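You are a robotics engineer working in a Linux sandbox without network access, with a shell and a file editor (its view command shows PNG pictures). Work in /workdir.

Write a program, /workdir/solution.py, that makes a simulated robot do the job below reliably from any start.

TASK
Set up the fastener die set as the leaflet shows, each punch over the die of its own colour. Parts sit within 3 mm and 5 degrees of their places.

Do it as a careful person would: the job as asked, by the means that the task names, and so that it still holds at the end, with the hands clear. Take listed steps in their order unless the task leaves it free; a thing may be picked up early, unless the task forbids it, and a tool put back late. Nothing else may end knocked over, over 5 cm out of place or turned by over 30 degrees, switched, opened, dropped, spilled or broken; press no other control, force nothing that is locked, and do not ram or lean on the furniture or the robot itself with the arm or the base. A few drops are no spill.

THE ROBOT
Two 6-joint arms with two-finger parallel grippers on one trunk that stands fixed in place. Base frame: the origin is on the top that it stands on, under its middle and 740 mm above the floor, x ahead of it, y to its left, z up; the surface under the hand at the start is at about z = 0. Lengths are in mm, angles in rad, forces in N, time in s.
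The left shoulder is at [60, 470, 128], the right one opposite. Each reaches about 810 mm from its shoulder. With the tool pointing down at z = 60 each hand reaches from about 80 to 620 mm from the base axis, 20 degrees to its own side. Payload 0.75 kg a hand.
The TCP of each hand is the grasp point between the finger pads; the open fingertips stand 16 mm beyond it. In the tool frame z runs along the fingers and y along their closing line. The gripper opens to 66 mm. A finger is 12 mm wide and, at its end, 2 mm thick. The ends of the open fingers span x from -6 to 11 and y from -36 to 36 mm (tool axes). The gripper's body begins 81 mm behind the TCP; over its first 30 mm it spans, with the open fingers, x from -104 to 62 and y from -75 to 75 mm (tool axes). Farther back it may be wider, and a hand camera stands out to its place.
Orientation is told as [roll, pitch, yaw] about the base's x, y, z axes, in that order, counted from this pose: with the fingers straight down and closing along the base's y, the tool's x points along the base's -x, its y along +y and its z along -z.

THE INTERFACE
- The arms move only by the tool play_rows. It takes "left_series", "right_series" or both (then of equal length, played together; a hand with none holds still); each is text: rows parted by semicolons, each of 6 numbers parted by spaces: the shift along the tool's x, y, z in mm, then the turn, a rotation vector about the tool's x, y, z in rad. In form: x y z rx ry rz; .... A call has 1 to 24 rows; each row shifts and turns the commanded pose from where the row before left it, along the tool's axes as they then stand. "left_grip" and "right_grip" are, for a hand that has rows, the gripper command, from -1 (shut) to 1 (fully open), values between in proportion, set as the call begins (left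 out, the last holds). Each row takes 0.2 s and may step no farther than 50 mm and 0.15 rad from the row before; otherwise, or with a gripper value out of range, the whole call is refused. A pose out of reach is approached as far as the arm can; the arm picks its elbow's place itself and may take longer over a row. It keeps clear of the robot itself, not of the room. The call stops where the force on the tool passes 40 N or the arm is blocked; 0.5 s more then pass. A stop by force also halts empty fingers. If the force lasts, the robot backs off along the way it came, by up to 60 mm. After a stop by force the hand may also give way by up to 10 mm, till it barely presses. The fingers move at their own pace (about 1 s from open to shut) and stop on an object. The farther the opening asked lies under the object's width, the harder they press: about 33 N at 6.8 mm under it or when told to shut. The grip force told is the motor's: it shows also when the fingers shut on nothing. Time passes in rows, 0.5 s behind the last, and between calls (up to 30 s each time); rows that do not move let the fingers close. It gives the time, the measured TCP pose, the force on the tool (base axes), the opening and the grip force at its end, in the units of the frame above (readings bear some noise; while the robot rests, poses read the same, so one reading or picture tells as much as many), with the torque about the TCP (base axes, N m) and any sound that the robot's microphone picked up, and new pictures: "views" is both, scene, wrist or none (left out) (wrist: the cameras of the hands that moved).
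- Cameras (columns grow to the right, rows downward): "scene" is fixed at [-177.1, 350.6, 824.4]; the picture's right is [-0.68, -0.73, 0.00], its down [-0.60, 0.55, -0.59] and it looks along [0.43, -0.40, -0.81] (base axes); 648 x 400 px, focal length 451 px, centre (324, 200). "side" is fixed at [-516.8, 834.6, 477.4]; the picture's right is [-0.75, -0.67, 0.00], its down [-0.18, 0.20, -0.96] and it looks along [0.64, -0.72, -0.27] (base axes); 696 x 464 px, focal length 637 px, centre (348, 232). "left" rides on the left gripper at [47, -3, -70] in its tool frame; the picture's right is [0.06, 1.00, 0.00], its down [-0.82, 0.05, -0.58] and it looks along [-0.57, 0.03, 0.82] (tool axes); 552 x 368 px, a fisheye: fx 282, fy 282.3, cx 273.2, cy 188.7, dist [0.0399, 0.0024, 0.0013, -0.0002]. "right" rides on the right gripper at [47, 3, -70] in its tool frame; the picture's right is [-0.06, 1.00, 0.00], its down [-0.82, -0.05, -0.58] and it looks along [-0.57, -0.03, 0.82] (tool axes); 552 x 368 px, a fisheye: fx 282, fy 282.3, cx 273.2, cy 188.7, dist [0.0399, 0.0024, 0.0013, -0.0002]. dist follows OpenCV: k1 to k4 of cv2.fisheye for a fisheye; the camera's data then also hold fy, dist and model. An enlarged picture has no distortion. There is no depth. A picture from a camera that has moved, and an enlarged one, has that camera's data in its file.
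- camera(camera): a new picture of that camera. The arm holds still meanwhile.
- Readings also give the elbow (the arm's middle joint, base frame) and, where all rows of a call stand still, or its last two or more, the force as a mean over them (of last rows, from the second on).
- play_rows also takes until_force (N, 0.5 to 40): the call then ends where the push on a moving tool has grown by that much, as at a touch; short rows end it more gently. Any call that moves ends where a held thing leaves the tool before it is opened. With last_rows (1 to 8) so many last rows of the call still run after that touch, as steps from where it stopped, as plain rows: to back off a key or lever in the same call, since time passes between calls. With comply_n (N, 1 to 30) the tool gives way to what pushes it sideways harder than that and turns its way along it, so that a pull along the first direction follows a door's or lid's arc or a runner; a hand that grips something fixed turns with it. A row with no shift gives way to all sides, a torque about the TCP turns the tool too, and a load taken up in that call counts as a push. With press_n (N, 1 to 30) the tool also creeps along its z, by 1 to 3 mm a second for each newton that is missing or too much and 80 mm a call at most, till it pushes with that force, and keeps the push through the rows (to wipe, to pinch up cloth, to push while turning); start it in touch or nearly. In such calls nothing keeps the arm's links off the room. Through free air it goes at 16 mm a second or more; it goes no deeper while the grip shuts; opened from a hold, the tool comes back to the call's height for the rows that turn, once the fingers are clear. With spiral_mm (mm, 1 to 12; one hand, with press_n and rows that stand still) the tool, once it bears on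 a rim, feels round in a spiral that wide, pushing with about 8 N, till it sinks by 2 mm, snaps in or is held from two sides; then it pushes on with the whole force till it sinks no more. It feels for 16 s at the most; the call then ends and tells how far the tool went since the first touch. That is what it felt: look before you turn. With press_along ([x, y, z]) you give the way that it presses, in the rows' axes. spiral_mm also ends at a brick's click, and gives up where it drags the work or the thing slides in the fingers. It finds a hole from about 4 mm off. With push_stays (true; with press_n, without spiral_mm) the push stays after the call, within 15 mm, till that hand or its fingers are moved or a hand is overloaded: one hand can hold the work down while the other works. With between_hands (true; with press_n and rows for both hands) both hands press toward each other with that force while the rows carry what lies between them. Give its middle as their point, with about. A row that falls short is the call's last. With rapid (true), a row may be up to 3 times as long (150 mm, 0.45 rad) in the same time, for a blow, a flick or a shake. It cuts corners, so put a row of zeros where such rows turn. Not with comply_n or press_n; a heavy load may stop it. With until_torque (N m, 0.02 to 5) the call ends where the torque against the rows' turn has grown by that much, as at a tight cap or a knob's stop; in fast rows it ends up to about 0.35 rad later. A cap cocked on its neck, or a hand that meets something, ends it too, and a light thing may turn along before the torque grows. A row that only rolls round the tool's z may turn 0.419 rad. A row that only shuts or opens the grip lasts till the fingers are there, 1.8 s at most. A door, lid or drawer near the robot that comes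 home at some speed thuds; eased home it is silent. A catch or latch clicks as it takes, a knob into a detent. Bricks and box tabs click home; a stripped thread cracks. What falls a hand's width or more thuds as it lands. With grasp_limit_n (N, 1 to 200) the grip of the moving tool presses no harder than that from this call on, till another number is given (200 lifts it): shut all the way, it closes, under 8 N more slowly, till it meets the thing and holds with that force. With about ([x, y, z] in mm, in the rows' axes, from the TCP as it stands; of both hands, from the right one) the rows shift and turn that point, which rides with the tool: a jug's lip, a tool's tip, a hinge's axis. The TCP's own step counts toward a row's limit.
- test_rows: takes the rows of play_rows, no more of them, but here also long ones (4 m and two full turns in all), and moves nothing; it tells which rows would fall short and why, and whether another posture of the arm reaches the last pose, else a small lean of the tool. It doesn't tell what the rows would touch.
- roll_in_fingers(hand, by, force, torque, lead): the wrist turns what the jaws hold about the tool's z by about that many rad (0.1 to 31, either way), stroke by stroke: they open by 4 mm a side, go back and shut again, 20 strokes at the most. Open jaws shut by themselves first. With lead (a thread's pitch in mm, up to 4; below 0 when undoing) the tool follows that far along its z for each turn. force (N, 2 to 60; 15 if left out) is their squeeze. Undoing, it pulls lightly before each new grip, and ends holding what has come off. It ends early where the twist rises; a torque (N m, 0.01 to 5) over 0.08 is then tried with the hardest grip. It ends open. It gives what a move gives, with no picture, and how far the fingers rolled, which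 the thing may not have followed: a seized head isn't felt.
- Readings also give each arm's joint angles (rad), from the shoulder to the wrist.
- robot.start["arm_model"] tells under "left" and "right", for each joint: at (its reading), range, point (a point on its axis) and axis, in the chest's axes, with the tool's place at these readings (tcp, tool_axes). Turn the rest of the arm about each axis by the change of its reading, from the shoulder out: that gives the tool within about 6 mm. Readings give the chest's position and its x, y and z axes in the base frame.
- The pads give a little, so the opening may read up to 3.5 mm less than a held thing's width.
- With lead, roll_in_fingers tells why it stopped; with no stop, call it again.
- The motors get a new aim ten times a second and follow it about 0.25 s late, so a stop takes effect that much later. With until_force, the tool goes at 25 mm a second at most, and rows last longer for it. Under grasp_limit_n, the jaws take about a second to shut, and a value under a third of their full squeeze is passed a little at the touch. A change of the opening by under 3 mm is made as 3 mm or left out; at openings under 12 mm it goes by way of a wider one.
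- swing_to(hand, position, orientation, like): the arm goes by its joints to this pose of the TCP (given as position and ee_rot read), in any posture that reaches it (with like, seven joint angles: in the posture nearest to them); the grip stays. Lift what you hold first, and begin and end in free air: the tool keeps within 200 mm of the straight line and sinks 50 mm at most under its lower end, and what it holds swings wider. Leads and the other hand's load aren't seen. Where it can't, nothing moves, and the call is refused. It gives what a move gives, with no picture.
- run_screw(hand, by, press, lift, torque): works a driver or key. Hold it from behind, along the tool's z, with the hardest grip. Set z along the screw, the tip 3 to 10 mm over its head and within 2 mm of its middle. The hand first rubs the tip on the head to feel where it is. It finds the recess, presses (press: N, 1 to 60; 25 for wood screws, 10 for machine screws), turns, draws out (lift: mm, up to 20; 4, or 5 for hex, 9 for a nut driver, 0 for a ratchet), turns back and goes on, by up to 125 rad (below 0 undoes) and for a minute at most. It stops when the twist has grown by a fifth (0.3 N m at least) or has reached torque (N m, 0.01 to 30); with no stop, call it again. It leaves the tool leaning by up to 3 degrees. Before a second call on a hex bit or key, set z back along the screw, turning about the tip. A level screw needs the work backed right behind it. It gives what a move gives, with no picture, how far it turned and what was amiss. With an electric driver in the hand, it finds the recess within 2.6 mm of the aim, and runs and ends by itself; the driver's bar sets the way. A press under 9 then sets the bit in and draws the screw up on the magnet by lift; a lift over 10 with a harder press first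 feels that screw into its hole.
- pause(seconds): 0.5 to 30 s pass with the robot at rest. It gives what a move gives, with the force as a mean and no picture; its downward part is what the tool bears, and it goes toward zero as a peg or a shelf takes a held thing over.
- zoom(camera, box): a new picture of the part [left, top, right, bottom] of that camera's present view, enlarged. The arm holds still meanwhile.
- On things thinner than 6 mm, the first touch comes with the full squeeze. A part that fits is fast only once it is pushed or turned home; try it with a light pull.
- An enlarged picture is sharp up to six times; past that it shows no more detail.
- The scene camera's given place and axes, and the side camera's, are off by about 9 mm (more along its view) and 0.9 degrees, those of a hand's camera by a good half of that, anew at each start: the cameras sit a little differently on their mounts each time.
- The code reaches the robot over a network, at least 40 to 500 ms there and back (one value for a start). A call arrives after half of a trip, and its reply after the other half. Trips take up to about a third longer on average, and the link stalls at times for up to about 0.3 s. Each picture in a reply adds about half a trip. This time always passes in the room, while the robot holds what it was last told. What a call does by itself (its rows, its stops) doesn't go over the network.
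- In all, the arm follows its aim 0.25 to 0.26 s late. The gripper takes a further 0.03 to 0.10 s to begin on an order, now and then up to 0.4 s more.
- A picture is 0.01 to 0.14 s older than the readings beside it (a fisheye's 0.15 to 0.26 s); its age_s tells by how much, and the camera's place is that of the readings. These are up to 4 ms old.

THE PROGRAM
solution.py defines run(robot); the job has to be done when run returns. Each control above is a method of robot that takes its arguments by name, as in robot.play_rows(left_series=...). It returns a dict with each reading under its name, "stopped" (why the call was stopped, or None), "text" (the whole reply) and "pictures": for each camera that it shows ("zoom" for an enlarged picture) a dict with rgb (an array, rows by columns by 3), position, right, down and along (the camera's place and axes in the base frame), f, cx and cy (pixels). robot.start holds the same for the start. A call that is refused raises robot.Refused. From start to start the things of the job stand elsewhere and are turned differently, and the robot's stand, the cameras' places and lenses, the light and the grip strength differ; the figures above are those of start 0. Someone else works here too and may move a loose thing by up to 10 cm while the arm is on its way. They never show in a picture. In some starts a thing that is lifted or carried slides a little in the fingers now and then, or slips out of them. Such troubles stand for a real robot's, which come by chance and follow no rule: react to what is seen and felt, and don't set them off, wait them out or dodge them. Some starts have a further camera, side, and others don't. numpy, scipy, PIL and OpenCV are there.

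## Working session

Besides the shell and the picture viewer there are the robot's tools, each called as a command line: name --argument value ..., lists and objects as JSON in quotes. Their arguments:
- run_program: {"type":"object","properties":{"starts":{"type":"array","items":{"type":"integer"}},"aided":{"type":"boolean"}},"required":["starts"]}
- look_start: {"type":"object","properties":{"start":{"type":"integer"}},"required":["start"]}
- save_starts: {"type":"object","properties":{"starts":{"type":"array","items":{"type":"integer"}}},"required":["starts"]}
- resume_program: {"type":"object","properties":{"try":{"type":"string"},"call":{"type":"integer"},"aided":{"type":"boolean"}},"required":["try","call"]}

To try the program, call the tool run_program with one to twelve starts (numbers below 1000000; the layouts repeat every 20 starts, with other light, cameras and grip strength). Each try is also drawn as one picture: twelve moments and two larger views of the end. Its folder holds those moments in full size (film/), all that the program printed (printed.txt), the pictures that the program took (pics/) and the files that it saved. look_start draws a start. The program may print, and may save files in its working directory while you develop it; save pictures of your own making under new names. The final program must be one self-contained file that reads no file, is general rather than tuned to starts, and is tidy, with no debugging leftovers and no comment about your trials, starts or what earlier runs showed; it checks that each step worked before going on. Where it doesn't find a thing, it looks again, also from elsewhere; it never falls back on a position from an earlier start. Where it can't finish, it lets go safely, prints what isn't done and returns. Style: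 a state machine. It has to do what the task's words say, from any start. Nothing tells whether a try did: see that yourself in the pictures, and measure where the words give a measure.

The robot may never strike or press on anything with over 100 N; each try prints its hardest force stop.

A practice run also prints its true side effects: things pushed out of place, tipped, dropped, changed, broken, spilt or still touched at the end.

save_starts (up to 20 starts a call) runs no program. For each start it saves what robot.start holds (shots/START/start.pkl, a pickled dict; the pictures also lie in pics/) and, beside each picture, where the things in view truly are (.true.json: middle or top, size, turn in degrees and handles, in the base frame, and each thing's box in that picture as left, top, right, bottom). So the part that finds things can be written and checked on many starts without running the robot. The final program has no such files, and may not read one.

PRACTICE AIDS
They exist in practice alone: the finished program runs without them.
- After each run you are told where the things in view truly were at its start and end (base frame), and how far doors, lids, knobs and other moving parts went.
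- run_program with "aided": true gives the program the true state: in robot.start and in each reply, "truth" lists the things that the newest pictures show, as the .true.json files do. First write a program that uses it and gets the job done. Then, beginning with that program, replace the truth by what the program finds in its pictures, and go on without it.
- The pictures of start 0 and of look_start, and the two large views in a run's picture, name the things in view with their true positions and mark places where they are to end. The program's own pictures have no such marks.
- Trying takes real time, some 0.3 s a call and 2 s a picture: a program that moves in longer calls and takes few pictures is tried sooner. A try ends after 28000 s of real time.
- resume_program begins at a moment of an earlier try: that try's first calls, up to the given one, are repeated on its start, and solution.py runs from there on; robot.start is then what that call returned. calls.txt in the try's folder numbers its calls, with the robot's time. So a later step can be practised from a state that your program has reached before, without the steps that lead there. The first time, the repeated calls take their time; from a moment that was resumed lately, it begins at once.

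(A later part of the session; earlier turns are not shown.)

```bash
        self.views = []         # the latest wide views of the table
        self.lost_at = None     # where to search first for a part that has gone
        self.part = None        # the part that is being moved
        self.take = self.leave = None       # the grasps at which it is taken up and put down
        self.stop = None        # the station on the table that it goes to, or None for its seat
        self.held = None        # its pose in the tool's frame while it is in the hand
        self.verified = 0       # how many parts were seated at the last check of the whole set
        self.setbacks = self.moves = self.searches = self.tries = 0

    def run(self):
        state = State.START
        while state is not State.DONE:
            try:
                state = getattr(self, state.name.lower())()
            except Trouble as trouble:
                print(f"{state.name}: {trouble}")
                self.setbacks += 1
                state = State.RECOVER if self.setbacks < MOST_SETBACKS else State.FINISH

    # -------- getting to know the table

    def start(self):
        for arm in self.driver.arms:
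            self.driver.anchor(arm)
        return State.FIND_BASE

    def find_base(self):
        for _ in range(3):
            self.bench.find_base()
            if self.bench.base is not None:
                return State.CALIBRATE
        print("The die base was not found.")
        return State.FINISH

    def calibrate(self):
        """Done from high up at first, and from closer by once the leaflet's place is known."""
        bench = self.bench
        for arm in sorted(bench.arms, key=lambda arm: arm is not bench.working):
            bench.calibrate(arm, 5 if bench.leaflet is None else 8)
            if len(bench.calibration.sightings[arm]) < 3:
                raise Trouble(f"the {arm.name} hand's camera has not seen the base well enough")
        for view in self.views:
            view.T = view.arm.tool_at(view.q) @ view.arm.mount
        return State.SURVEY if bench.leaflet is None else State.FIND_PARTS

    def survey(self):
        bench, first = self.bench, self.bench.leaflet is None
        around, self.lost_at = self.lost_at, None
        self.views = bench.survey(around)
        if around is None:
            self.searches += 1
            bench.map_table(self.views)
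            for part in bench.parts:
                if not part.seated:
                    part.T = None
        return State.CALIBRATE if first else State.FIND_PARTS

    def find_parts(self):
        views, self.views = self.views, []
        self.bench.find_parts(views)
        if all(part.T is not None for part in self.bench.parts):
            self.searches = 0
            return State.CHOOSE
        return State.SURVEY if self.searches < 3 else State.CHOOSE

    # -------- moving one part

    def choose(self):
        """The next part of the leaflet's steps, or before it one that is in the way."""
        bench = self.bench
        due = next((part for part in bench.parts if not part.seated), None)
        if (due is None or due.shape is PLATE) and self.verified < sum(part.seated for part in bench.parts):
            return State.VERIFY
        self.moves += 1
        if due is None or due.T is None or self.moves > MOST_MOVES:
            return State.FINISH
        loose = [part for part in bench.parts if not part.seated and part.T is not None and part is not due]
        hindering = [part for part in loose if WORK_ZONE.moved(bench.base).distance(part.T[:3, 3]) < 4]
        if not hindering:
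            self.part, (self.take, self.stop) = due, plan_seating(bench, due)
            if self.take is not None:
                return State.APPROACH
            nearness = lambda part: distance_to(part.solids(), np.array([due.T, bench.base @ due.seat])[:, :3, 3]).min()
            hindering = sorted((part for part in loose if nearness(part) < 80), key=nearness)
        for part in hindering:
            self.part, (self.take, self.stop) = part, plan_clearing(bench, part)
            if self.take is not None:
                return State.APPROACH
        print(f"There is no way to bring the {due.name} to its seat.")
        return State.FINISH

    def approach(self):
        bench, part, take = self.bench, self.part, self.take
        bench.go(take.arm, take.arm.joints_for(take.tool(take.rise)), take.opening)
        fit = bench.sight(part, take.T, 2.5, 0.05)
        if fit.support < 0.55:
            raise Trouble(f"the {part.name} is not where it was")
        part.T = take.T = fit.T
        return State.GRASP

    def grasp(self):
        driver, part, take, arm = self.driver, self.part, self.take, self.take.arm
        driver.straight(arm, take.tool(24), 7)
        driver.settle(arm, take.tool(24), 0.12 * (take.opening - part.shape.width), 3)
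        driver.straight(arm, take.tool(), 4)
        driver.settle(arm, take.tool(), 1.0, 1.2)
        if norm(change_to(arm.tool, take.tool())[:3]) > 3:
            raise Trouble(f"the fingers did not get around the {part.name}")
        self.held, self.tries = inv(arm.tool) @ take.T, 0
        driver.grip(arm, 0)
        if not self.holding():
            self.held = None
            raise Trouble(f"the fingers did not close on the {part.name}")
        part.T, arm.load = None, part.solids(self.held)
        driver.straight(arm, shifted(arm.tool, take.rise * take.up), 6)
        return State.CARRY

    def holding(self):
        return self.held is not None and -5 < self.take.arm.opening - self.part.shape.width < 3

    def look_in_hand(self):
        """Bring the held part's pose up to date; tell whether it has slid."""
        arm, before = self.take.arm, self.held
        for shift, turn in ((1.5, 0.05), (5, 0.25), (8, 0.6)):
            if not self.holding():
                raise Trouble(f"the {self.part.name} has slipped out of the fingers")
            fit = self.bench.sight(self.part, arm.tool @ before, shift, turn)
            if fit.support > 0.6:
                self.held = inv(arm.tool) @ fit.T
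                arm.load = self.part.solids(self.held)
                return norm(change_to(before, self.held) * np.repeat([1, 40], 3)) > 3
        raise Trouble(f"the {self.part.name} cannot be made out in the fingers")

    def carry(self):
        """Bring the part over its place, by the hold that the hand turns out to have."""
        bench, part, arm = self.bench, self.part, self.take.arm
        self.look_in_hand()
        how = dict(holds=inv(self.held)[None], arms=[arm])
        station = seat_station(bench, part, **how) if self.stop is None else Station(bench, part, self.stop.T, **how)
        if self.tries > 3 or not np.isfinite(station.least.min()):
            stations = table_stations(bench, part, arm.tool[:3, 3], False, **how)
            station = self.stop = min(stations, key=lambda other: other.least.min() - other.T[2, 2], default=None)
            if station is None or not np.isfinite(station.least.min()):
                raise Trouble(f"there is no place to put the {part.name} down")
        self.leave = station.grasp(arm, 0)
        bench.go(arm, arm.joints_for(self.leave.tool(self.leave.rise)))
        if self.look_in_hand():
            return State.CARRY
        return State.INSERT if self.stop is None else State.SET_DOWN

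    def aim_at(self, T):
        """Have the grasp at the goal put the part at T, turned about its axis as it is held now."""
        now = self.take.arm.tool @ self.held
        if self.part.shape is PLATE:
            self.leave.T = T if T[:3, 0] @ now[:3, 0] > 0 else half_turned(T)
        else:
            self.leave.T = pose(T[:3, 3], turn_onto(now[:3, 2], T[:3, 2]) @ now[:3, :3])
        self.leave.hold = inv(self.held)

    def insert(self):
        driver, part, leave, arm = self.driver, self.part, self.leave, self.take.arm
        driver.straight(arm, leave.tool(part.depth + 8), 5)
        self.aim_at(self.bench.sight_seat(part))
        self.look_in_hand()
        self.aim_at(leave.T)
        driver.settle(arm, leave.tool(part.depth + 3), 0.5, 1.3)
        for height in [*np.arange(part.depth - 6, 3, -14), -1]:
            driver.straight(arm, leave.tool(height), 2, free=False)
            if change_to(leave.tool(height), arm.tool)[2] > 3.5:
                raise Trouble(f"the {part.name} did not slide into its seat")
        return State.RELEASE

    def set_down(self):
        driver, leave, arm = self.driver, self.leave, self.take.arm
        self.aim_at(self.stop.T)
        driver.straight(arm, leave.tool(6), 7)
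        driver.settle(arm, leave.tool(5), 1.2, 1.5)
        driver.straight(arm, leave.tool(-1), 1.5, free=False)
        if change_to(leave.tool(), arm.tool)[2] > 3.5:
            raise Trouble(f"the {self.part.name} did not get down to the table")
        return State.RELEASE

    def release(self):
        part, leave, arm = self.part, self.leave, self.take.arm
        self.held, arm.load = None, []
        self.driver.grip(arm, leave.opening)
        self.driver.straight(arm, leave.tool(leave.rise), 6)
        fit = self.bench.sight(part, leave.T, 1.5, 0.04)
        if fit.support < 0.55:
            raise Trouble(f"the {part.name} did not stay where it was put")
        part.T, part.seated = fit.T, self.stop is None and part.matches(fit.T, leave.T)
        self.part = None
        return State.CHOOSE

    # -------- checking, recovering and ending

    def verify(self):
        """Look over all that is seated, before the plate covers it and at the end."""
        astray = self.bench.astray()
        self.verified = sum(part.seated for part in self.bench.parts) - len(astray)
        for part in astray:
            print(f"The {part.name} is not in its seat any more.")
            part.T, part.seated, self.lost_at = None, False, self.bench.base[:3, 3]
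        return State.SURVEY if astray else State.CHOOSE

    def recover(self):
        bench, arm = self.bench, self.bench.working
        self.driver.call("pause", seconds=0.5)
        self.tries += 1
        if self.part is not None and not self.holding():
            self.lost_at = arm.tool[:3, 3]
            self.driver.grip(arm, max(arm.opening, self.part.shape.width + GAPS[-1]))
            self.part.T, self.part, self.held, arm.load = None, None, None, []
        if arm.tool[2, 3] < 150:
            self.driver.straight(arm, shifted(arm.tool, min(150 - arm.tool[2, 3], 90) * EZ), 6, free=False)
        if self.held is not None:
            return State.CARRY
        return State.FIND_BASE if bench.base is None else State.CALIBRATE if bench.leaflet is None else State.SURVEY

    def finish(self):
        try:
            for arm in sorted(self.bench.arms, key=lambda arm: arm is not self.bench.working):
                self.bench.park(arm)
        except Trouble as trouble:
            print(f"FINISH: {trouble}")
        undone = [part.name for part in self.bench.parts if not part.seated]
        print("Not in place: " + ", ".join(undone) + "." if undone else "The die set is set up.")
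        return State.DONE


def run(robot):
    Job(robot).run()
E
python - <<'E'
s=open('/workdir/src/80_bench.py').read()
s=s.replace('''        tried, wanted = [q for q, *_ in sightings], len(sightings) + count
        for _ in range(count + 3):
''','''        tried = [q for q, *_ in sightings]
        while len(sightings) < count and len(tried) < count + 3:
''').replace("if i is None or len(sightings) >= wanted:","if i is None:")
s=s.replace('''"""Sight the base from postures that differ as much as may be."""''','''"""Sight the base from postures that differ as much as may be, until the arm has count sightings."""''')
s=s.rstrip()+'''

    def astray(self):
        """The parts that count as seated, but that views from three sides do not show in their seats."""
        seated = [part for part in self.parts if part.seated]
        seats = [self.base @ part.seat for part in seated]
        top = apply(self.base, [(0, 0, PLATE_TOP)])
        views = [self.look(apply(self.base, box_corners((-90, -25, 20), (90, 25, 95))))
                 for _ in itertools.islice(self.tour(top + 70 * np.outer([-1, 0, 1], self.base[:3, 0]), 1, 0.1), 3)]
        astray = []
        for part, seat in zip(seated, seats):
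            model = unhidden(part.shape.edges, seat, self.things(part))
            plain = [view for view in views if view.shows(project_edges(view, model, seat)[1]).sum() > 45]
            if plain:
                fit = fit_each(plain, model, seat, part.shape.spread(seat, 1.5, 0.03), 1.5)
                if fit.support < 0.45 or not part.matches(fit.T, seat):
                    astray.append(part)
        return astray


'''
open('/workdir/src/80_bench.py','w').write(s)
s=open('/workdir/src/40_arm.py').read()
s=s.replace("def balls(self, q, opening):","def balls(self, q, opening, loaded=True):").replace("for solid in self.load]","for solid in self.load if loaded]")
open('/workdir/src/40_arm.py','w').write(s)
E
cat > tmp/t.py <<'E'
exec(open('dev/dl.py').read())
def setup(r):
    b,V,E=loadcal(r,'survey'); b.map_table(V); tr=rtruth(r); pl=find_plate(V).T; off=pl[:3,3]-[t for t in tr if t['name']=='punch plate'][0]['centre']; off[2]=0
    sp=[t for t in tr if t['name']=='die spring']
    for p in b.parts:
        t=sp.pop() if p.shape is SPRING else [t for t in tr if t['name']==p.name][0]
        p.T=pl if p.shape is PLATE else pose(off+t['centre'],rot(t['yaw']*DEG*EZ)@rot(t['tilt']*DEG*EX))
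    for pr in HOLDER,REST:
        t=[t for t in tr if t['name']==pr.name][0]; b.wood[pr]=pose((off+t['centre'])*[1,1,0],rot(t['yaw']*DEG*EZ))
    return b
for r in sys.argv[1:]:
    b=setup('runs/'+r); o=[]; t0=time.time()
    for p in b.parts:
        for k in range(4):
            h=[x for x in b.parts if not x.seated and x is not p and WORK_ZONE.moved(b.base).distance(x.T[:3,3])<4]
            x=h[0] if h else p; g,e=(plan_clearing if h else plan_seating)(b,x)
            if g is None: o.append(x.name+' NONE'); p.T=b.base@p.seat; break
            c=(min(s.least.min() for s in pick_stations(b,x)),(e or seat_station(b,x)).least.min())
            o.append('%s%s:%s%d/%d(%.1f,%.1f)%s'%(x.name[:2],x.name.split()[1][:2],g.arm.name[0].upper(),np.degrees(np.arctan2(-g.hold[0,2],-g.hold[2,2])).round(),g.opening-x.shape.width,*c,'' if e is None else '>%d,%d,%d'%tuple(e.T[:3,3])))
            x.T=b.base@x.seat if e is None else e.T
            if e is None: break
        p.seated=True
    print(r[-3:],*o,round(time.time()-t0))
E
python tmp/t.py 010_start202 010_start203 010_start208 010_start211 010_start213 010_start215 010_start217 010_start205 011_start226 011_start234 011_start239
```

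```text
202 sndi:L5/16(0.4,0.7) eydi:L5/16(0.1,0.8) ridi:R0/16(0.2,0.9) lesp:L-5/16(0.1,0.1) risp:R-30/16(0.1,0.1) pupl:R25/16(0.7,0.1) snpu:R5/16(0.3,0.7) eypu:R-70/6(1.8,0.7) ripu:R10/16(0.3,0.8) 16
203 sndi:R0/16(0.1,0.9) eydi:R0/16(0.1,0.9) ridi:R0/16(0.2,0.9) lesp:R0/16(0.1,0.2) risp:R0/16(0.1,0.2) pupl:R0/16(1.0,0.2) snpu:R0/16(0.1,0.8) eypu:R0/16(0.1,0.8) ripu:R0/16(0.1,0.9) 8
208 eypu:R-5/16(0.1,0.1)>240,-30,19 sndi:L-5/16(0.1,0.8) eydi:L0/16(0.1,0.8) ridi:L0/16(0.2,0.8) lesp:L0/16(0.1,0.1) risp:L-10/16(0.1,0.1) pupl:R-5/16(2.4,0.1) snpu:R25/16(0.7,0.7) eypu:R0/16(0.1,0.8) ripu:R0/16(0.1,0.7) 12
211 sndi:L0/16(0.1,0.8) eydi:R0/16(0.1,0.8) ridi:L-15/16(0.1,0.8) lesp:L-5/16(0.1,0.1) risp:R-15/16(0.1,0.1) punch plate NONE snpu:R0/16(0.1,0.8) eypu:R135/16(0.6,0.6)>80,-150,9 eypu:R-70/16(0.6,0.8) ripu:R0/16(0.1,0.7) 15
213 sndi:R0/16(0.1,0.8) eydi:L0/16(0.1,0.8) ridi:L0/16(0.1,0.8) lesp:R-5/16(0.1,0.1) risp:L-10/16(0.1,0.1) pupl:L15/16(1.3,0.1) snpu:L0/16(0.1,0.7) eypu:L0/16(0.1,0.8) ripu:L0/16(0.1,0.8) 9
215 eypu:L5/16(0.1,0.1)>340,110,19 sndi:L0/16(0.3,0.9) eydi:L0/16(0.2,0.8) ridi:R0/16(0.1,0.8) lesp:L0/16(0.1,0.1) risp:L-5/16(0.2,0.1) pupl:R-5/16(0.2,0.1) snpu:R90/16(0.8,0.6)>340,10,9 snpu:R-70/16(0.6,0.7) eypu:L0/16(0.1,0.7) ripu:R0/16(0.1,0.8) 20
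217 sndi:R0/16(0.1,0.8) eydi:R0/16(0.2,0.8) ridi:R-10/16(0.1,0.8) lesp:L-20/16(0.1,0.1) risp:R0/16(0.1,0.2) pupl:R0/16(0.4,0.1) snpu:R0/16(0.1,0.8) eypu:R0/16(0.1,0.8) ripu:R0/16(0.1,0.8) 9
205 sndi:R0/16(0.1,0.8) eydi:R0/16(0.1,0.8) ridi:L-15/16(0.5,0.9) lesp:L0/16(0.1,0.1) risp:R-15/16(0.1,0.1) pupl:R0/16(1.9,0.1) snpu:R0/16(0.1,0.7) eypu:R0/16(0.1,0.7) ripu:R-5/16(0.2,0.7) 9Traceback (most recent call last):
  File "/workdir/tmp/t.py", line 12, in <module>
    b=setup('runs/'+r); o=[]; t0=time.time()
  File "/workdir/tmp/t.py", line 3, in setup
    b,V,E=loadcal(r,'survey'); b.map_table(V); tr=rtruth(r); pl=find_plate(V).T; off=pl[:3,3]-[t for t in tr if t['name']=='punch plate'][0]['centre']; off[2]=0
                               ~~~~~~~~~~~^^^
  File "/workdir/src/80_bench.py", line 184, in map_table
    raise Trouble("the leaflet was not found")
Trouble: the leaflet was not found
```

```bash
cd /workdir && wc -l src/*.py dev/*.py && cat src/10_geom.py src/20_view.py
```

```text
    92 src/10_geom.py
   266 src/20_view.py
    82 src/25_solids.py
   141 src/30_models.py
   226 src/40_arm.py
   192 src/50_motion.py
   177 src/60_find.py
   278 src/80_bench.py
   128 src/85_plan.py
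   247 src/90_job.py
     5 dev/build.py
    28 dev/cam.py
    99 dev/dl.py
    28 dev/e1.py
    30 dev/e2.py
    32 dev/e3.py
    57 dev/e4.py
    21 dev/e5.py
     6 dev/e6.py
    12 dev/e7.py
    31 dev/e8.py
    50 dev/explib.py
    24 dev/fake.py
    37 dev/log.py
    30 dev/old_viewpoint.py
  2319 total
import enum
import functools
import itertools

import cv2
import numpy as np
from scipy.spatial.transform import Rotation

# ---------------------------------------------------------------- geometry

EX, EY, EZ = np.eye(3)
DEG = np.pi / 180


def unit(v):
    v = np.asarray(v, float)
    return v / np.maximum(np.linalg.norm(v, axis=-1, keepdims=True), 1e-12)


def norm(v):
    return np.linalg.norm(v, axis=-1)


def rot(vector):
    return Rotation.from_rotvec(vector).as_matrix()


def rotvec(matrix):
    return Rotation.from_matrix(matrix).as_rotvec()


def angle(a, b):
    return float(np.arccos(np.clip(unit(a) @ unit(b), -1, 1)))


def heading(yaw):
    return np.array([np.cos(yaw), np.sin(yaw), 0.0])


def turn_onto(a, b):
    """The shortest rotation that takes direction a to direction b."""
    axis = np.cross(a, b)
    if norm(axis) < 1e-9:
        axis = np.cross(a, EX if abs(unit(a)[0]) < 0.9 else EY)
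    return rot(unit(axis) * angle(a, b))


def pose(position=(0, 0, 0), rotation=np.eye(3)):
    T = np.eye(4)
    T[:3, :3], T[:3, 3] = rotation, position
    return T


def inv(T):
    return pose(-T[:3, :3].T @ T[:3, 3], T[:3, :3].T)


def apply(T, points):
    return np.asarray(points, float) @ T[:3, :3].T + T[:3, 3]


def nudged(T, change):
    """T shifted by change[:3] and turned about its own origin by change[3:], in its parent's axes."""
    return pose(T[:3, 3] + change[:3], rot(change[3:]) @ T[:3, :3])


def shifted(T, shift):
    return pose(T[:3, 3] + shift, T[:3, :3])


def change_to(A, B):
    """The change with nudged(A, change) == B."""
    return np.r_[B[:3, 3] - A[:3, 3], rotvec(B[:3, :3] @ A[:3, :3].T)]


def half_turned(T):
    return T @ np.diag([-1.0, -1, 1, 1])


def upended(T):
    return T @ np.diag([1.0, -1, -1, 1])


def levelled(T):
    """The nearest pose that stands upright on the table."""
    return pose(T[:3, 3] * [1, 1, 0], turn_onto(T[:3, 2], EZ) @ T[:3, :3])


def box_corners(low, high):
    return np.array(list(itertools.product(*zip(low, high))), float)


# ---------------------------------------------------------------- pictures and edge fitting

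EDGE_HALF = 0.015      # contrast per pixel at which an edge counts half
EDGE_BINS = 8
SHAPE_TOLERANCE = 0.12
# Each colour's green and warm tone, in light that leaves the table neither warm nor cold.
COLOURS = [("green", 0.2, 0), ("grey", 0.02, -0.03), ("grey", 0.04, 0.1), ("wood", 0.07, 0.3), ("brass", 0.22, 0.4),
           ("red", -0.35, 0.45), ("blue", -0.04, -0.33)]


def camera_pose(picture):
    u, _, v = np.linalg.svd(np.array([picture[k] for k in ("right", "down", "along")], float).T)
    return pose(picture["position"], u @ v)


def sample(image, uv):
    uv = np.asarray(uv, np.float32)
    flat = uv.reshape(-1, 2)
    padded = np.zeros((max(1, -(-len(flat) // 1024)) * 1024, 2), np.float32)
    padded[:len(flat)] = np.clip(flat, -1e4, 1e4)
    out = cv2.remap(image, padded.reshape(-1, 1024, 2), None, cv2.INTER_LINEAR, borderMode=cv2.BORDER_REPLICATE)
    return out.reshape((-1,) + image.shape[2:])[:len(flat)].reshape(uv.shape[:-1] + image.shape[2:])


class View:
    """A picture without distortion, and the pose T of its camera."""

    def __init__(self, picture, T=None):
        self.rgb = np.ascontiguousarray(picture["rgb"], np.uint8)
        self.T = camera_pose(picture) if T is None else T
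        self.f = float(picture["f"])
        self.centre = np.array([picture["cx"], picture["cy"]], float) - 0.5
        self.size = np.array(self.rgb.shape[1::-1])
        self.hidden = np.zeros(self.rgb.shape[:2], np.uint8)
        self._edge_maps = {}

    @property
    def tones(self):
        """How light, how green and how warm each pixel is."""
        r, g, b = cv2.split(np.log(cv2.GaussianBlur(self.rgb.astype(np.float32), (0, 0), 0.8) + 25))
        return cv2.merge([(r + g + b) / 3, g - (r + b) / 2, (r - b) / 2])

    def table_tones(self):
        """How light and how warm the table looks."""
        tones = self.tones[::4, ::4]
        green = tones[(tones[..., 1] > 0.15) & (np.abs(tones[..., 2]) < 0.16)]
        return np.float32((np.median(green, axis=0) if len(green) > 200 else np.array([4.9, 0, 0])) * [1, 0, 1])

    def colours(self):
        light, green, warm = cv2.split(self.tones - self.table_tones)
        nearest = np.argmin([(green - g) ** 2 + (warm - w) ** 2 for _, g, w in COLOURS], axis=0)
        return np.uint8(np.where((nearest <= 2) & (light < -0.6), len(COLOURS), nearest))

    def coloured(self, *names):
        """The pixels that have one of the named colours; a dark grey or green is 'black'."""
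        return np.array([name in names for name, _, _ in COLOURS] + ["black" in names])[self.colours]

    def project(self, points):
        q = apply(inv(self.T), points)
        return q[..., :2] / np.maximum(q[..., 2:], 1.0) * self.f + self.centre

    def rays(self, uv):
        n = (np.asarray(uv, float) - self.centre) / self.f
        return unit(np.concatenate([n, np.ones(n.shape[:-1] + (1,))], -1)) @ self.T[:3, :3].T

    def at_height(self, uv, z):
        d = self.rays(uv)
        return self.T[:3, 3] + d * (z - self.T[2, 3]) / np.minimum(d[..., 2:], -1e-3)

    def pixels_per_mm(self, point):
        return self.f / max(apply(inv(self.T), point)[2], 1.0)

    def shows(self, uv):
        inside = np.all((uv > 2) & (uv < self.size - 3), axis=-1)
        return inside & (sample(self.hidden, uv) == 0)

    def hull_mask(self, points, grow=0):
        """The pixels covered by the convex hull of points."""
        mask = np.zeros_like(self.hidden)
        depth = apply(inv(self.T), points)[:, 2] - 10
        front = depth > 0
        share = depth[front, None, None] / (depth[front, None, None] - depth[~front, None])
        cuts = points[front, None] + share * (points[~front] - points[front, None])
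        points = np.vstack([points[front], cuts.reshape(-1, 3)])
        if len(points) >= 3:
            hull = cv2.convexHull(np.clip(self.project(points), -1e5, 1e5).round().astype(np.int32))
            cv2.fillConvexPoly(mask, hull, 255)
            if grow >= 1:
                cv2.polylines(mask, [hull], True, 255, int(2 * grow))
        return mask

    def hide(self, points, grow=0):
        self.hidden = self.hidden | self.hull_mask(points, grow)
        self._edge_maps = {}

    def edge_maps(self, cell):
        """Coarse maps of edge strength, one for each direction of the edge's normal."""
        if cell not in self._edge_maps:
            small = cv2.GaussianBlur(self.tones, (0, 0), 0.3 * cell)
            gx, gy = (cv2.Sobel(small, cv2.CV_32F, *d) / 8 for d in ((1, 0), (0, 1)))
            xx, yy, xy = (gx * gx).sum(2), (gy * gy).sum(2), (gx * gy).sum(2)
            power = np.hypot(xx - yy, 2 * xy)
            strength, twice = power / (power + EDGE_HALF ** 2), np.arctan2(2 * xy, xx - yy)
            maps = []
            for k in range(EDGE_BINS):
                layer = strength * np.cos(twice - np.float32(2 * np.pi * k / EDGE_BINS)).clip(-0.3, 1)
                layer[self.hidden > 0] = 0.1
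                maps.append(cv2.GaussianBlur(layer, (0, 0), 0.45 * cell)[::cell, ::cell])
            self._edge_maps[cell] = np.array(maps)
        return self._edge_maps[cell]

    def edges_across(self, uv, normals, reach):
        """The strongest edges on the lines through uv along normals: their offsets and strengths."""
        steps = np.arange(-reach - 2, reach + 3)
        along = normals[:, ::-1] * [1, -1]
        lines = uv[:, None] + steps[None, :, None] * normals[:, None]
        tones = sum(sample(self.tones, lines + k * along[:, None]) for k in (-1.5, 0, 1.5)) / 3
        slope = norm(tones[:, 2:] - tones[:, :-2]) / 2
        before, here, after = slope[:, :-2], slope[:, 1:-1], slope[:, 2:]
        peak = (here > before) & (here >= after) & self.shows(lines[:, 2:-2])
        offset = steps[2:-2] + np.clip(0.5 * (after - before) / np.maximum(2 * here - before - after, 1e-9), -1, 1)
        strength = np.where(peak, here ** 2 / (here ** 2 + EDGE_HALF ** 2), 0)
        best = np.argsort(-strength, axis=1)[:, :5]
        return np.take_along_axis(offset, best, 1), np.take_along_axis(strength, best, 1)


def line_edge(a, b, spacing):
    """Samples along a straight edge: rows of point and direction."""
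    a, b = np.array(a, float), np.array(b, float)
    count = max(2, int(norm(b - a) / spacing))
    t = (np.arange(count)[:, None] + 0.5) / count
    return np.hstack([a + t * (b - a), np.tile(unit(b - a), (count, 1))])


def ring_edge(centre, radius, count):
    t = (np.arange(count) + 0.5) * 2 * np.pi / count
    c, s, zero = np.cos(t), np.sin(t), np.zeros(count)
    return np.hstack([np.array(centre) + radius * np.c_[c, s, zero], np.c_[-s, c, zero]])


def rectangle_edge(centre, half_x, half_y, spacing):
    corners = np.array(centre) + np.array([[-1, -1, 0], [1, -1, 0], [1, 1, 0], [-1, 1, 0]]) * [half_x, half_y, 0]
    return np.vstack([line_edge(corners[i - 1], corners[i], spacing) for i in range(4)])


def box_edges(eye, half, spacing):
    """The top edges of a box about the origin, and those of its bottom edges that face eye."""
    top, bottom = (rectangle_edge(z * EZ, *half[:2], spacing) for z in (half[2], -half[2]))
    return np.vstack([top, bottom[((eye - bottom[:, :3]) * np.cross(bottom[:, 3:], EZ)).sum(1) > 0]])


def flank_edges(eye, x, radius, low, high, spacing):
    """The two outlines of an upright cylinder at (x, 0), seen from eye."""
    away = np.hypot(eye[0] - x, eye[1])
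    if away < radius * 1.05:
        return np.zeros((0, 6))
    toward, half = np.arctan2(eye[1], eye[0] - x), np.arccos(radius / away)
    feet = [x * EX + radius * heading(toward + side * half) for side in (-1, 1)]
    return np.vstack([line_edge(foot + low * EZ, foot + high * EZ, spacing) for foot in feet])


def behind_cylinder(points, eye, x, radius, low, high):
    """Which points an upright cylinder at (x, 0) hides from eye."""
    d = eye - points
    p = points[:, :2] - [x, 0]
    rise = np.where(np.abs(d[:, 2]) < 1e-6, 1e-6, d[:, 2])
    t = np.sort([(low - points[:, 2]) / rise, (high - points[:, 2]) / rise], axis=0).clip(0, 1)
    nearest = np.clip(-(p * d[:, :2]).sum(1) / np.maximum((d[:, :2] ** 2).sum(1), 1e-9), t[0], t[1])
    return (t[1] - t[0] > 1e-4) & (norm(p + nearest[:, None] * d[:, :2]) < radius)


class Fit:
    """A model's pose T found in a view. support is the share of its edges that the picture bears out,
    seen the share that lay in sight, and weight the inverse covariance of a change of T."""

    def __init__(self, T, support=0.0, seen=0.0, weight=np.zeros((6, 6))):
        self.T, self.support, self.seen, self.weight = T, support, seen, weight

    @property
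    def score(self):
        return self.support * self.seen + 0.3 * (1 - self.seen)


def project_edges(view, model, T):
    """A model's edge samples in the picture: points, pixels and normals."""
    edges = model(apply(inv(T), view.T[:3, 3]))
    points = apply(T, edges[:, :3])
    uv = view.project(points)
    tangent = unit(view.project(apply(T, edges[:, :3] + 0.05 * edges[:, 3:])) - uv)
    return points, uv, tangent[:, ::-1] * [1, -1]


def measure_edges(view, model, T, blur):
    """For each edge sample in sight: how many pixels a change of T moves it, the offsets and strengths of the
    picture's edges near it, and the picture's scale. Last comes the number of all samples."""
    points, uv, normals = project_edges(view, model, T)
    shown = view.shows(uv)
    points, uv, normals = points[shown], uv[shown], normals[shown]
    q = apply(inv(view.T), points)
    scale = view.f / q[:, 2]
    pull = np.c_[normals, -(normals * q[:, :2]).sum(1) / q[:, 2]] * scale[:, None] @ view.T[:3, :3].T
    reach = int(2.5 * np.clip(blur * view.pixels_per_mm(T[:3, 3]), 1, 40)) + 2
    offset, strength = view.edges_across(uv, normals, reach)
    return np.hstack([pull, np.cross(points - T[:3, 3], pull)]), offset, strength, scale, [len(shown)]


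def refine(views, model, T, spread, blur, anchor=None):
    """Pull a model onto the pictures' edges. The columns of spread are the changes of the pose that are
    to be expected about anchor; blur is how many millimetres off the edges may lie at first."""
    anchor = T if anchor is None else anchor
    spread = np.diag(spread) if np.ndim(spread) == 1 else spread
    x = np.linalg.lstsq(spread, change_to(anchor, T), rcond=None)[0]
    finest = max(0.9 / max(view.pixels_per_mm(T[:3, 3]) for view in views), SHAPE_TOLERANCE)
    blur = max(blur, 1.5 * finest)
    for stage in np.geomspace(blur, 1.3 * finest, 2 + int(np.log2(blur / finest))):
        T = nudged(anchor, spread @ x)
        measured = [measure_edges(view, model, T, stage) for view in views]
        full, offset, strength, scale, counts = map(np.concatenate, zip(*measured))
        if len(full) < 8:
            return Fit(T)
        J, step = full @ spread, np.zeros(len(x))
        for narrowing in (1, 1, 0.7, 0.55):
            width = np.maximum(max(narrowing * stage, SHAPE_TOLERANCE) * scale, 0.9)
            near = strength * np.exp(-0.5 * ((offset - (J @ step)[:, None]) / width[:, None]) ** 2)
            total = near.sum(1)
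            aim = (near * offset).sum(1) / (total + 1e-9)
            w = total / (total + 0.15) / (1.5 * width) ** 2
            step = np.linalg.solve(J.T @ (J * w[:, None]) + np.eye(len(x)), J.T @ (w * aim) - x)
        x = x + step
    return Fit(nudged(anchor, spread @ x), float(near.max(1).mean()), len(full) / counts.sum(),
               full.T @ (full * w[:, None]))


def polish(views, model, fit, spread, anchor=None, tries=10):
    """Try a fit again from poses that look much the same: close edges are easily taken for one another."""
    anchor = fit.T if anchor is None else anchor
    spread = np.diag(spread) if np.ndim(spread) == 1 else spread
    for noise in np.random.default_rng(0).normal(size=(tries, spread.shape[1])):
        leeway = np.linalg.cholesky(np.linalg.inv(0.004 * spread.T @ fit.weight @ spread + np.eye(len(noise))))
        other = refine(views, model, nudged(fit.T, 0.7 * spread @ leeway @ noise), spread, 1.0, anchor)
        fit = max(fit, other, key=lambda fit: fit.score)
    return fit


def slide(view, model, T, n, cell):
    """How well a model's edges match the picture when shifted by -n to n cells of so many pixels."""
    _, uv, normals = project_edges(view, model, T)
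    maps = view.edge_maps(cell)
    padded = np.pad(maps, ((0, 0), (2 * n + 1,) * 2, (2 * n + 1,) * 2), constant_values=0.1)
    at = np.clip(np.round(uv / cell), -n - 1, np.array(maps.shape[:0:-1]) + n).astype(int) + n + 1
    bins = np.round(np.arctan2(normals[:, 1], normals[:, 0]) * EDGE_BINS / np.pi).astype(int) % EDGE_BINS
    total = np.zeros((2 * n + 1,) * 2, np.float32)
    for k, (u, v) in zip(bins, at):
        total += padded[k, v:v + 2 * n + 1, u:u + 2 * n + 1]
    return total / len(uv)


def peaks(scores, count, size):
    """The rows and columns of the highest peaks of a map."""
    found = np.argwhere(scores >= cv2.dilate(scores, np.ones((size, size), np.uint8)))
    return found[np.argsort(-scores[tuple(found.T)])[:count]]
```

```bash
cd /workdir && cat src/25_solids.py src/30_models.py
```

```text
# ---------------------------------------------------------------- solids and clearance

FAR = 25.0      # a clearance beyond this makes no difference


class Solid:
    """A box about the origin of T, with its upright edges rounded by radius.
    One that is not opaque only marks room to keep out of."""

    def __init__(self, T, half, radius=0.0, opaque=True):
        self.T, self.half, self.radius, self.opaque = T, np.asarray(half, float), radius, opaque

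    def moved(self, T):
        return Solid(T @ self.T, self.half, self.radius, self.opaque)

    def grown(self, margin):
        return Solid(self.T, self.half + margin, self.radius + margin)

    def distance(self, points):
        out = np.abs((points - self.T[:3, 3]) @ self.T[:3, :3]) - self.half
        x, y, z = out[..., 0] + self.radius, out[..., 1] + self.radius, out[..., 2]
        flat = np.hypot(np.maximum(x, 0), np.maximum(y, 0)) + np.minimum(np.maximum(x, y), 0) - self.radius
        return np.hypot(np.maximum(flat, 0), np.maximum(z, 0)) + np.minimum(np.maximum(flat, z), 0)

    def hull(self):
        rim = ring_edge((0, 0, 0), 1, 24)[:, :3]
        rim = np.sign(rim) * (self.half - self.radius) + self.radius * rim
        return apply(self.T, np.vstack([rim + self.half * EZ, rim - self.half * EZ]))

    def balls(self, size):
        """Rows of centre and radius that together enclose the solid."""
        counts = np.ceil(2 * self.half / size).astype(int)
        cell = self.half / counts
        centres = np.array(list(itertools.product(*(np.linspace(c - h, h - c, n) for h, c, n in zip(self.half, cell, counts)))))
        return np.c_[apply(self.T, centres), np.full(len(centres), norm(cell))]


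def box(low, high, opaque=True):
    low, high = np.array(low, float), np.array(high, float)
    return Solid(pose((low + high) / 2), (high - low) / 2, 0.0, opaque)


def rod(a, b, radius):
    a, b = np.array(a, float), np.array(b, float)
    return Solid(pose((a + b) / 2, turn_onto(EZ, b - a)), (radius, radius, norm(b - a) / 2), radius)


def placed(solids, T):
    return [solid.moved(T) for solid in solids]


def clearances(solids, groups):
    """How far each of N postures keeps from each solid. A group is the centres (N, K, 3) and radii (K) of
    balls that lie near one another."""
    least = np.full((len(groups[0][0]), len(solids)), FAR)
    for centres, radii in groups:
        middle = centres.mean(1)
        extent = (norm(centres - middle[:, None]) + radii).max(1, initial=0)
        for i, solid in enumerate(solids):
            near = solid.distance(middle) - extent < least[:, i]
            if near.any():
                least[near, i] = np.minimum(least[near, i], (solid.distance(centres[near]) - radii).min(1))
    return least


def distance_to(solids, points):
    return np.min([solid.distance(points) for solid in solids], axis=0)


def unhidden(model, T, solids):
    """A model at about T without the edges that lie in or behind the solids."""
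    solids = placed([solid for solid in solids if solid.opaque and solid.distance(T[:3, 3]) < 130], inv(T))

    def edges(eye):
        edges = model(eye)
        rays = edges[:, :3] + np.r_[1, 2:110:4][:, None, None] * unit(eye - edges[:, :3])
        return edges[distance_to(solids, rays).min(0) > -0.2]

    remembered = functools.cache(lambda *eye: edges(np.array(eye)))
    return (lambda eye: remembered(*np.round(eye / 4) * 4)) if solids else model


# ---------------------------------------------------------------- the things on the table

# The die base's frame: x from the SNAP socket to the RIVET socket, y away from the labels, z up from the table.
SOCKET_X = {"snap": -34.0, "eyelet": 0.0, "rivet": 34.0}
POST_X = (-68.0, 68.0)
SOCKET_FLOOR, BASE_TOP, POST_TOP, POST_RADIUS = 12.0, 22.0, 95.0, 5.9
PLATE_BOTTOM, PLATE_TOP = 62.0, 76.0
BASE_SOLIDS = [box((-112, -36, 0), (112, 36, 13)), box((-88, -34, 0), (88, 34, BASE_TOP))] + [
    rod((x, 0, 0), (x, 0, POST_TOP), POST_RADIUS) for x in POST_X]
WORK_ZONE = box((-88, -32, 0), (88, 32, 120))      # no loose part may be here while the set is put together


def base_edges(eye):
    flange = rectangle_edge((0, 0, 11.5), 111.75, 35.8, 6)
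    edges = [flange[(np.abs(flange[:, 0]) > 90) | (flange[:, 1] * eye[1] > 34 * 34)],
             rectangle_edge((0, 0, BASE_TOP), 87.8, 33.9, 6)]
    for x in SOCKET_X.values():
        edges += [ring_edge((x, 0, BASE_TOP - 1), 10.75, 24), rectangle_edge((x, -25, BASE_TOP + 0.55), 15, 4.55, 4)]
    for x in POST_X:
        edges += [flank_edges(eye, x, POST_RADIUS, BASE_TOP, POST_TOP - 5, 6), ring_edge((x, 0, POST_TOP), 4.25, 14)]
    edges += [ring_edge((x, y, 13), 4.3, 8) for x in (-100, 100) for y in (-22, 22)]
    edges = np.vstack(edges)
    for x in POST_X:
        edges = edges[~behind_cylinder(edges[:, :3], eye, x, POST_RADIUS - 0.3, BASE_TOP, POST_TOP - 2)]
    return edges


class Turned:
    """A round part about its middle, z along its axis: cylinders as (radius, low, high) and further rims as
    (radius, z). The fingers take it at grip_z, or up to grip_shift nearer to the end that they come from."""

    turns = np.array([pose(rotation=rot(turn * DEG * EZ)) for turn in range(0, 360, 10)])      # leave it the same
    rolls = [0]

    def __init__(self, cylinders, rims, grip_z, grip_shift, reversible=False):
        self.cylinders, self.grip_z, self.grip_shift, self.reversible = cylinders, grip_z, grip_shift, reversible
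        self.width = 2 * cylinders[0][0]
        self.half_height = max(high for _, _, high in cylinders)
        self.solids = [rod(low * EZ, high * EZ, radius) for radius, low, high in cylinders]
        rims = list(rims) + [(radius, z) for radius, *ends in cylinders for z in ends]
        self.rims = np.vstack([ring_edge(z * EZ, radius, int(3.5 * radius)) for radius, z in rims])

    def edges(self, eye):
        edges = np.vstack([self.rims] + [flank_edges(eye, 0, *cylinder, 2.5) for cylinder in self.cylinders])
        for radius, low, high in self.cylinders:
            edges = edges[~behind_cylinder(edges[:, :3], eye, 0, radius - 0.05, low + 0.05, high - 0.05)]
        return edges

    @staticmethod
    def spread(T, shift, turn):
        """The changes of pose that show: a turn about its own axis does not."""
        spread = np.zeros((6, 5))
        spread[:3, :3], spread[3:, 3:] = shift * np.eye(3), turn * T[:3, :2]
        return spread


class Plate:
    """The punch plate about its middle, x along it. The hand may roll a little about x to get into a gap."""

    turns = np.array([pose(), half_turned(pose())])
    rolls = np.array([0, -5, 5, -9, 9]) * DEG
    width, half_height, grip_z, grip_shift, reversible = 42.0, 7.0, 0.0, 1.5, True
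    solids = [box((-86, -21, -7), (86, 21, 7))]
    holes = np.vstack([ring_edge((x, 0, 6.8), 6.3, 20) for x in POST_X]
                      + [ring_edge((x, 0, 6.8), 5.15, 20) for x in SOCKET_X.values()])

    def edges(self, eye):
        return np.vstack([box_edges(eye, (86, 21, 6.8), 4), self.holes])

    @staticmethod
    def spread(T, shift, turn):
        spread = np.zeros((6, 6))
        spread[:3, :3], spread[3:, 3:] = shift * np.eye(3), turn * T[:3, :3]
        return spread


def die_shape(*dish_radii):
    return Turned([(10, -11, 11), (9, -12, 12)], [(radius, 12) for radius in dish_radii], 0, 6.5)


PUNCH = Turned([(9.5, 4.25, 17.7), (8, 10, 19.25), (5, -17.2, 4.25), (3.5, -19.25, -17)], [], 11.25, 1.5)
SPRING = Turned([(10.8, 18.7, 19.7), (10.8, -19.7, -18.7), (10.35, -18.9, 18.9)], [(6.5, 19.7), (6.5, -19.7)], 0, 8, True)
PLATE = Plate()
PLAIN_DIE = die_shape()
DIES = {"snap": die_shape(7.5), "eyelet": die_shape(7), "rivet": die_shape(4)}
FINISHES = {"silver": (0.05, 0.02), "black": (-0.9, 0), "brass": (-0.3, 0.38), "blue": (-0.55, -0.34)}    # light, warm


def resting(shape, place, axis):
    """The pose of a part that touches the table at place, with its axis along axis."""
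    T = pose(place, turn_onto(EZ, axis))
    return shifted(T, -min(solid.moved(T).hull()[:, 2].min() for solid in shape.solids) * EZ)


class Prop:
    """A loose thing that is not part of the set, about the middle of its foot: boxes and further solids."""

    def __init__(self, name, boxes, more=()):
        self.name, self.boxes, self.solids = name, boxes, boxes + list(more)

    def edges(self, eye):
        edges = [(solid.T, box_edges(apply(inv(solid.T), eye), solid.half, 6)) for solid in self.boxes]
        return np.vstack([np.hstack([apply(T, edge[:, :3]), edge[:, 3:] @ T[:3, :3].T]) for T, edge in edges])


BOARD = pose((0, -96, 0), rot(-28 * DEG * EX))
LEAFLET = Prop("leaflet", [box((-210, -96, 0), (210, 97, 4)), box((-210, 0, 0), (210, 4, 300)).moved(BOARD)],
               [box((-160, 0, 0), (160, 150, 220)).moved(BOARD)])
HOLDER = Prop("punch holder", [box((-65, -22, 0), (65, 22, 34))])
REST = Prop("plate rest", [box((-55, -30, 0), (-43, 30, 12)), box((43, -30, 0), (55, 30, 12)), box((-43, -7, 0), (43, 7, 5))])


class Part:
    """A part of the set: where it is (T, None while unknown), its seat in the base's frame, and how far it
    slides from where it enters that seat."""

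    def __init__(self, name, shape, finish, x, bottom, entry):
        self.name, self.shape, self.finish = name, shape, finish
        self.seat, self.depth = pose((x, 0, bottom + shape.half_height)), entry - bottom
        self.T = None
        self.seated = False

    def solids(self, T=None):
        return placed(self.shape.solids, self.T if T is None else T)

    def matches(self, T, seat):
        """Whether the part at T is well within what is allowed of a seat."""
        ends = [(x, 0, 0) for x in POST_X] if self.shape is PLATE else [(0, 0, 0)]
        off = norm(apply(T, ends)[:, None] - apply(seat, ends)).min(1).max()
        return off < 2.2 and angle(T[:3, 2], seat[:3, 2]) < 4.5 * DEG


def parts_in_order():
    """The parts in the order of the leaflet's steps."""
    finishes = {"snap": "silver", "eyelet": "brass", "rivet": "black"}
    return ([Part(f"{kind} die", DIES[kind], finishes[kind], x, SOCKET_FLOOR, BASE_TOP) for kind, x in SOCKET_X.items()]
            + [Part(f"{side} spring", SPRING, "blue", x, BASE_TOP, POST_TOP) for side, x in zip(("left", "right"), POST_X)]
            + [Part("punch plate", PLATE, "red", 0, PLATE_BOTTOM, POST_TOP)]
            + [Part(f"{kind} punch", PUNCH, finishes[kind], x, PLATE_TOP - 23.5, PLATE_TOP) for kind, x in SOCKET_X.items()])
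```

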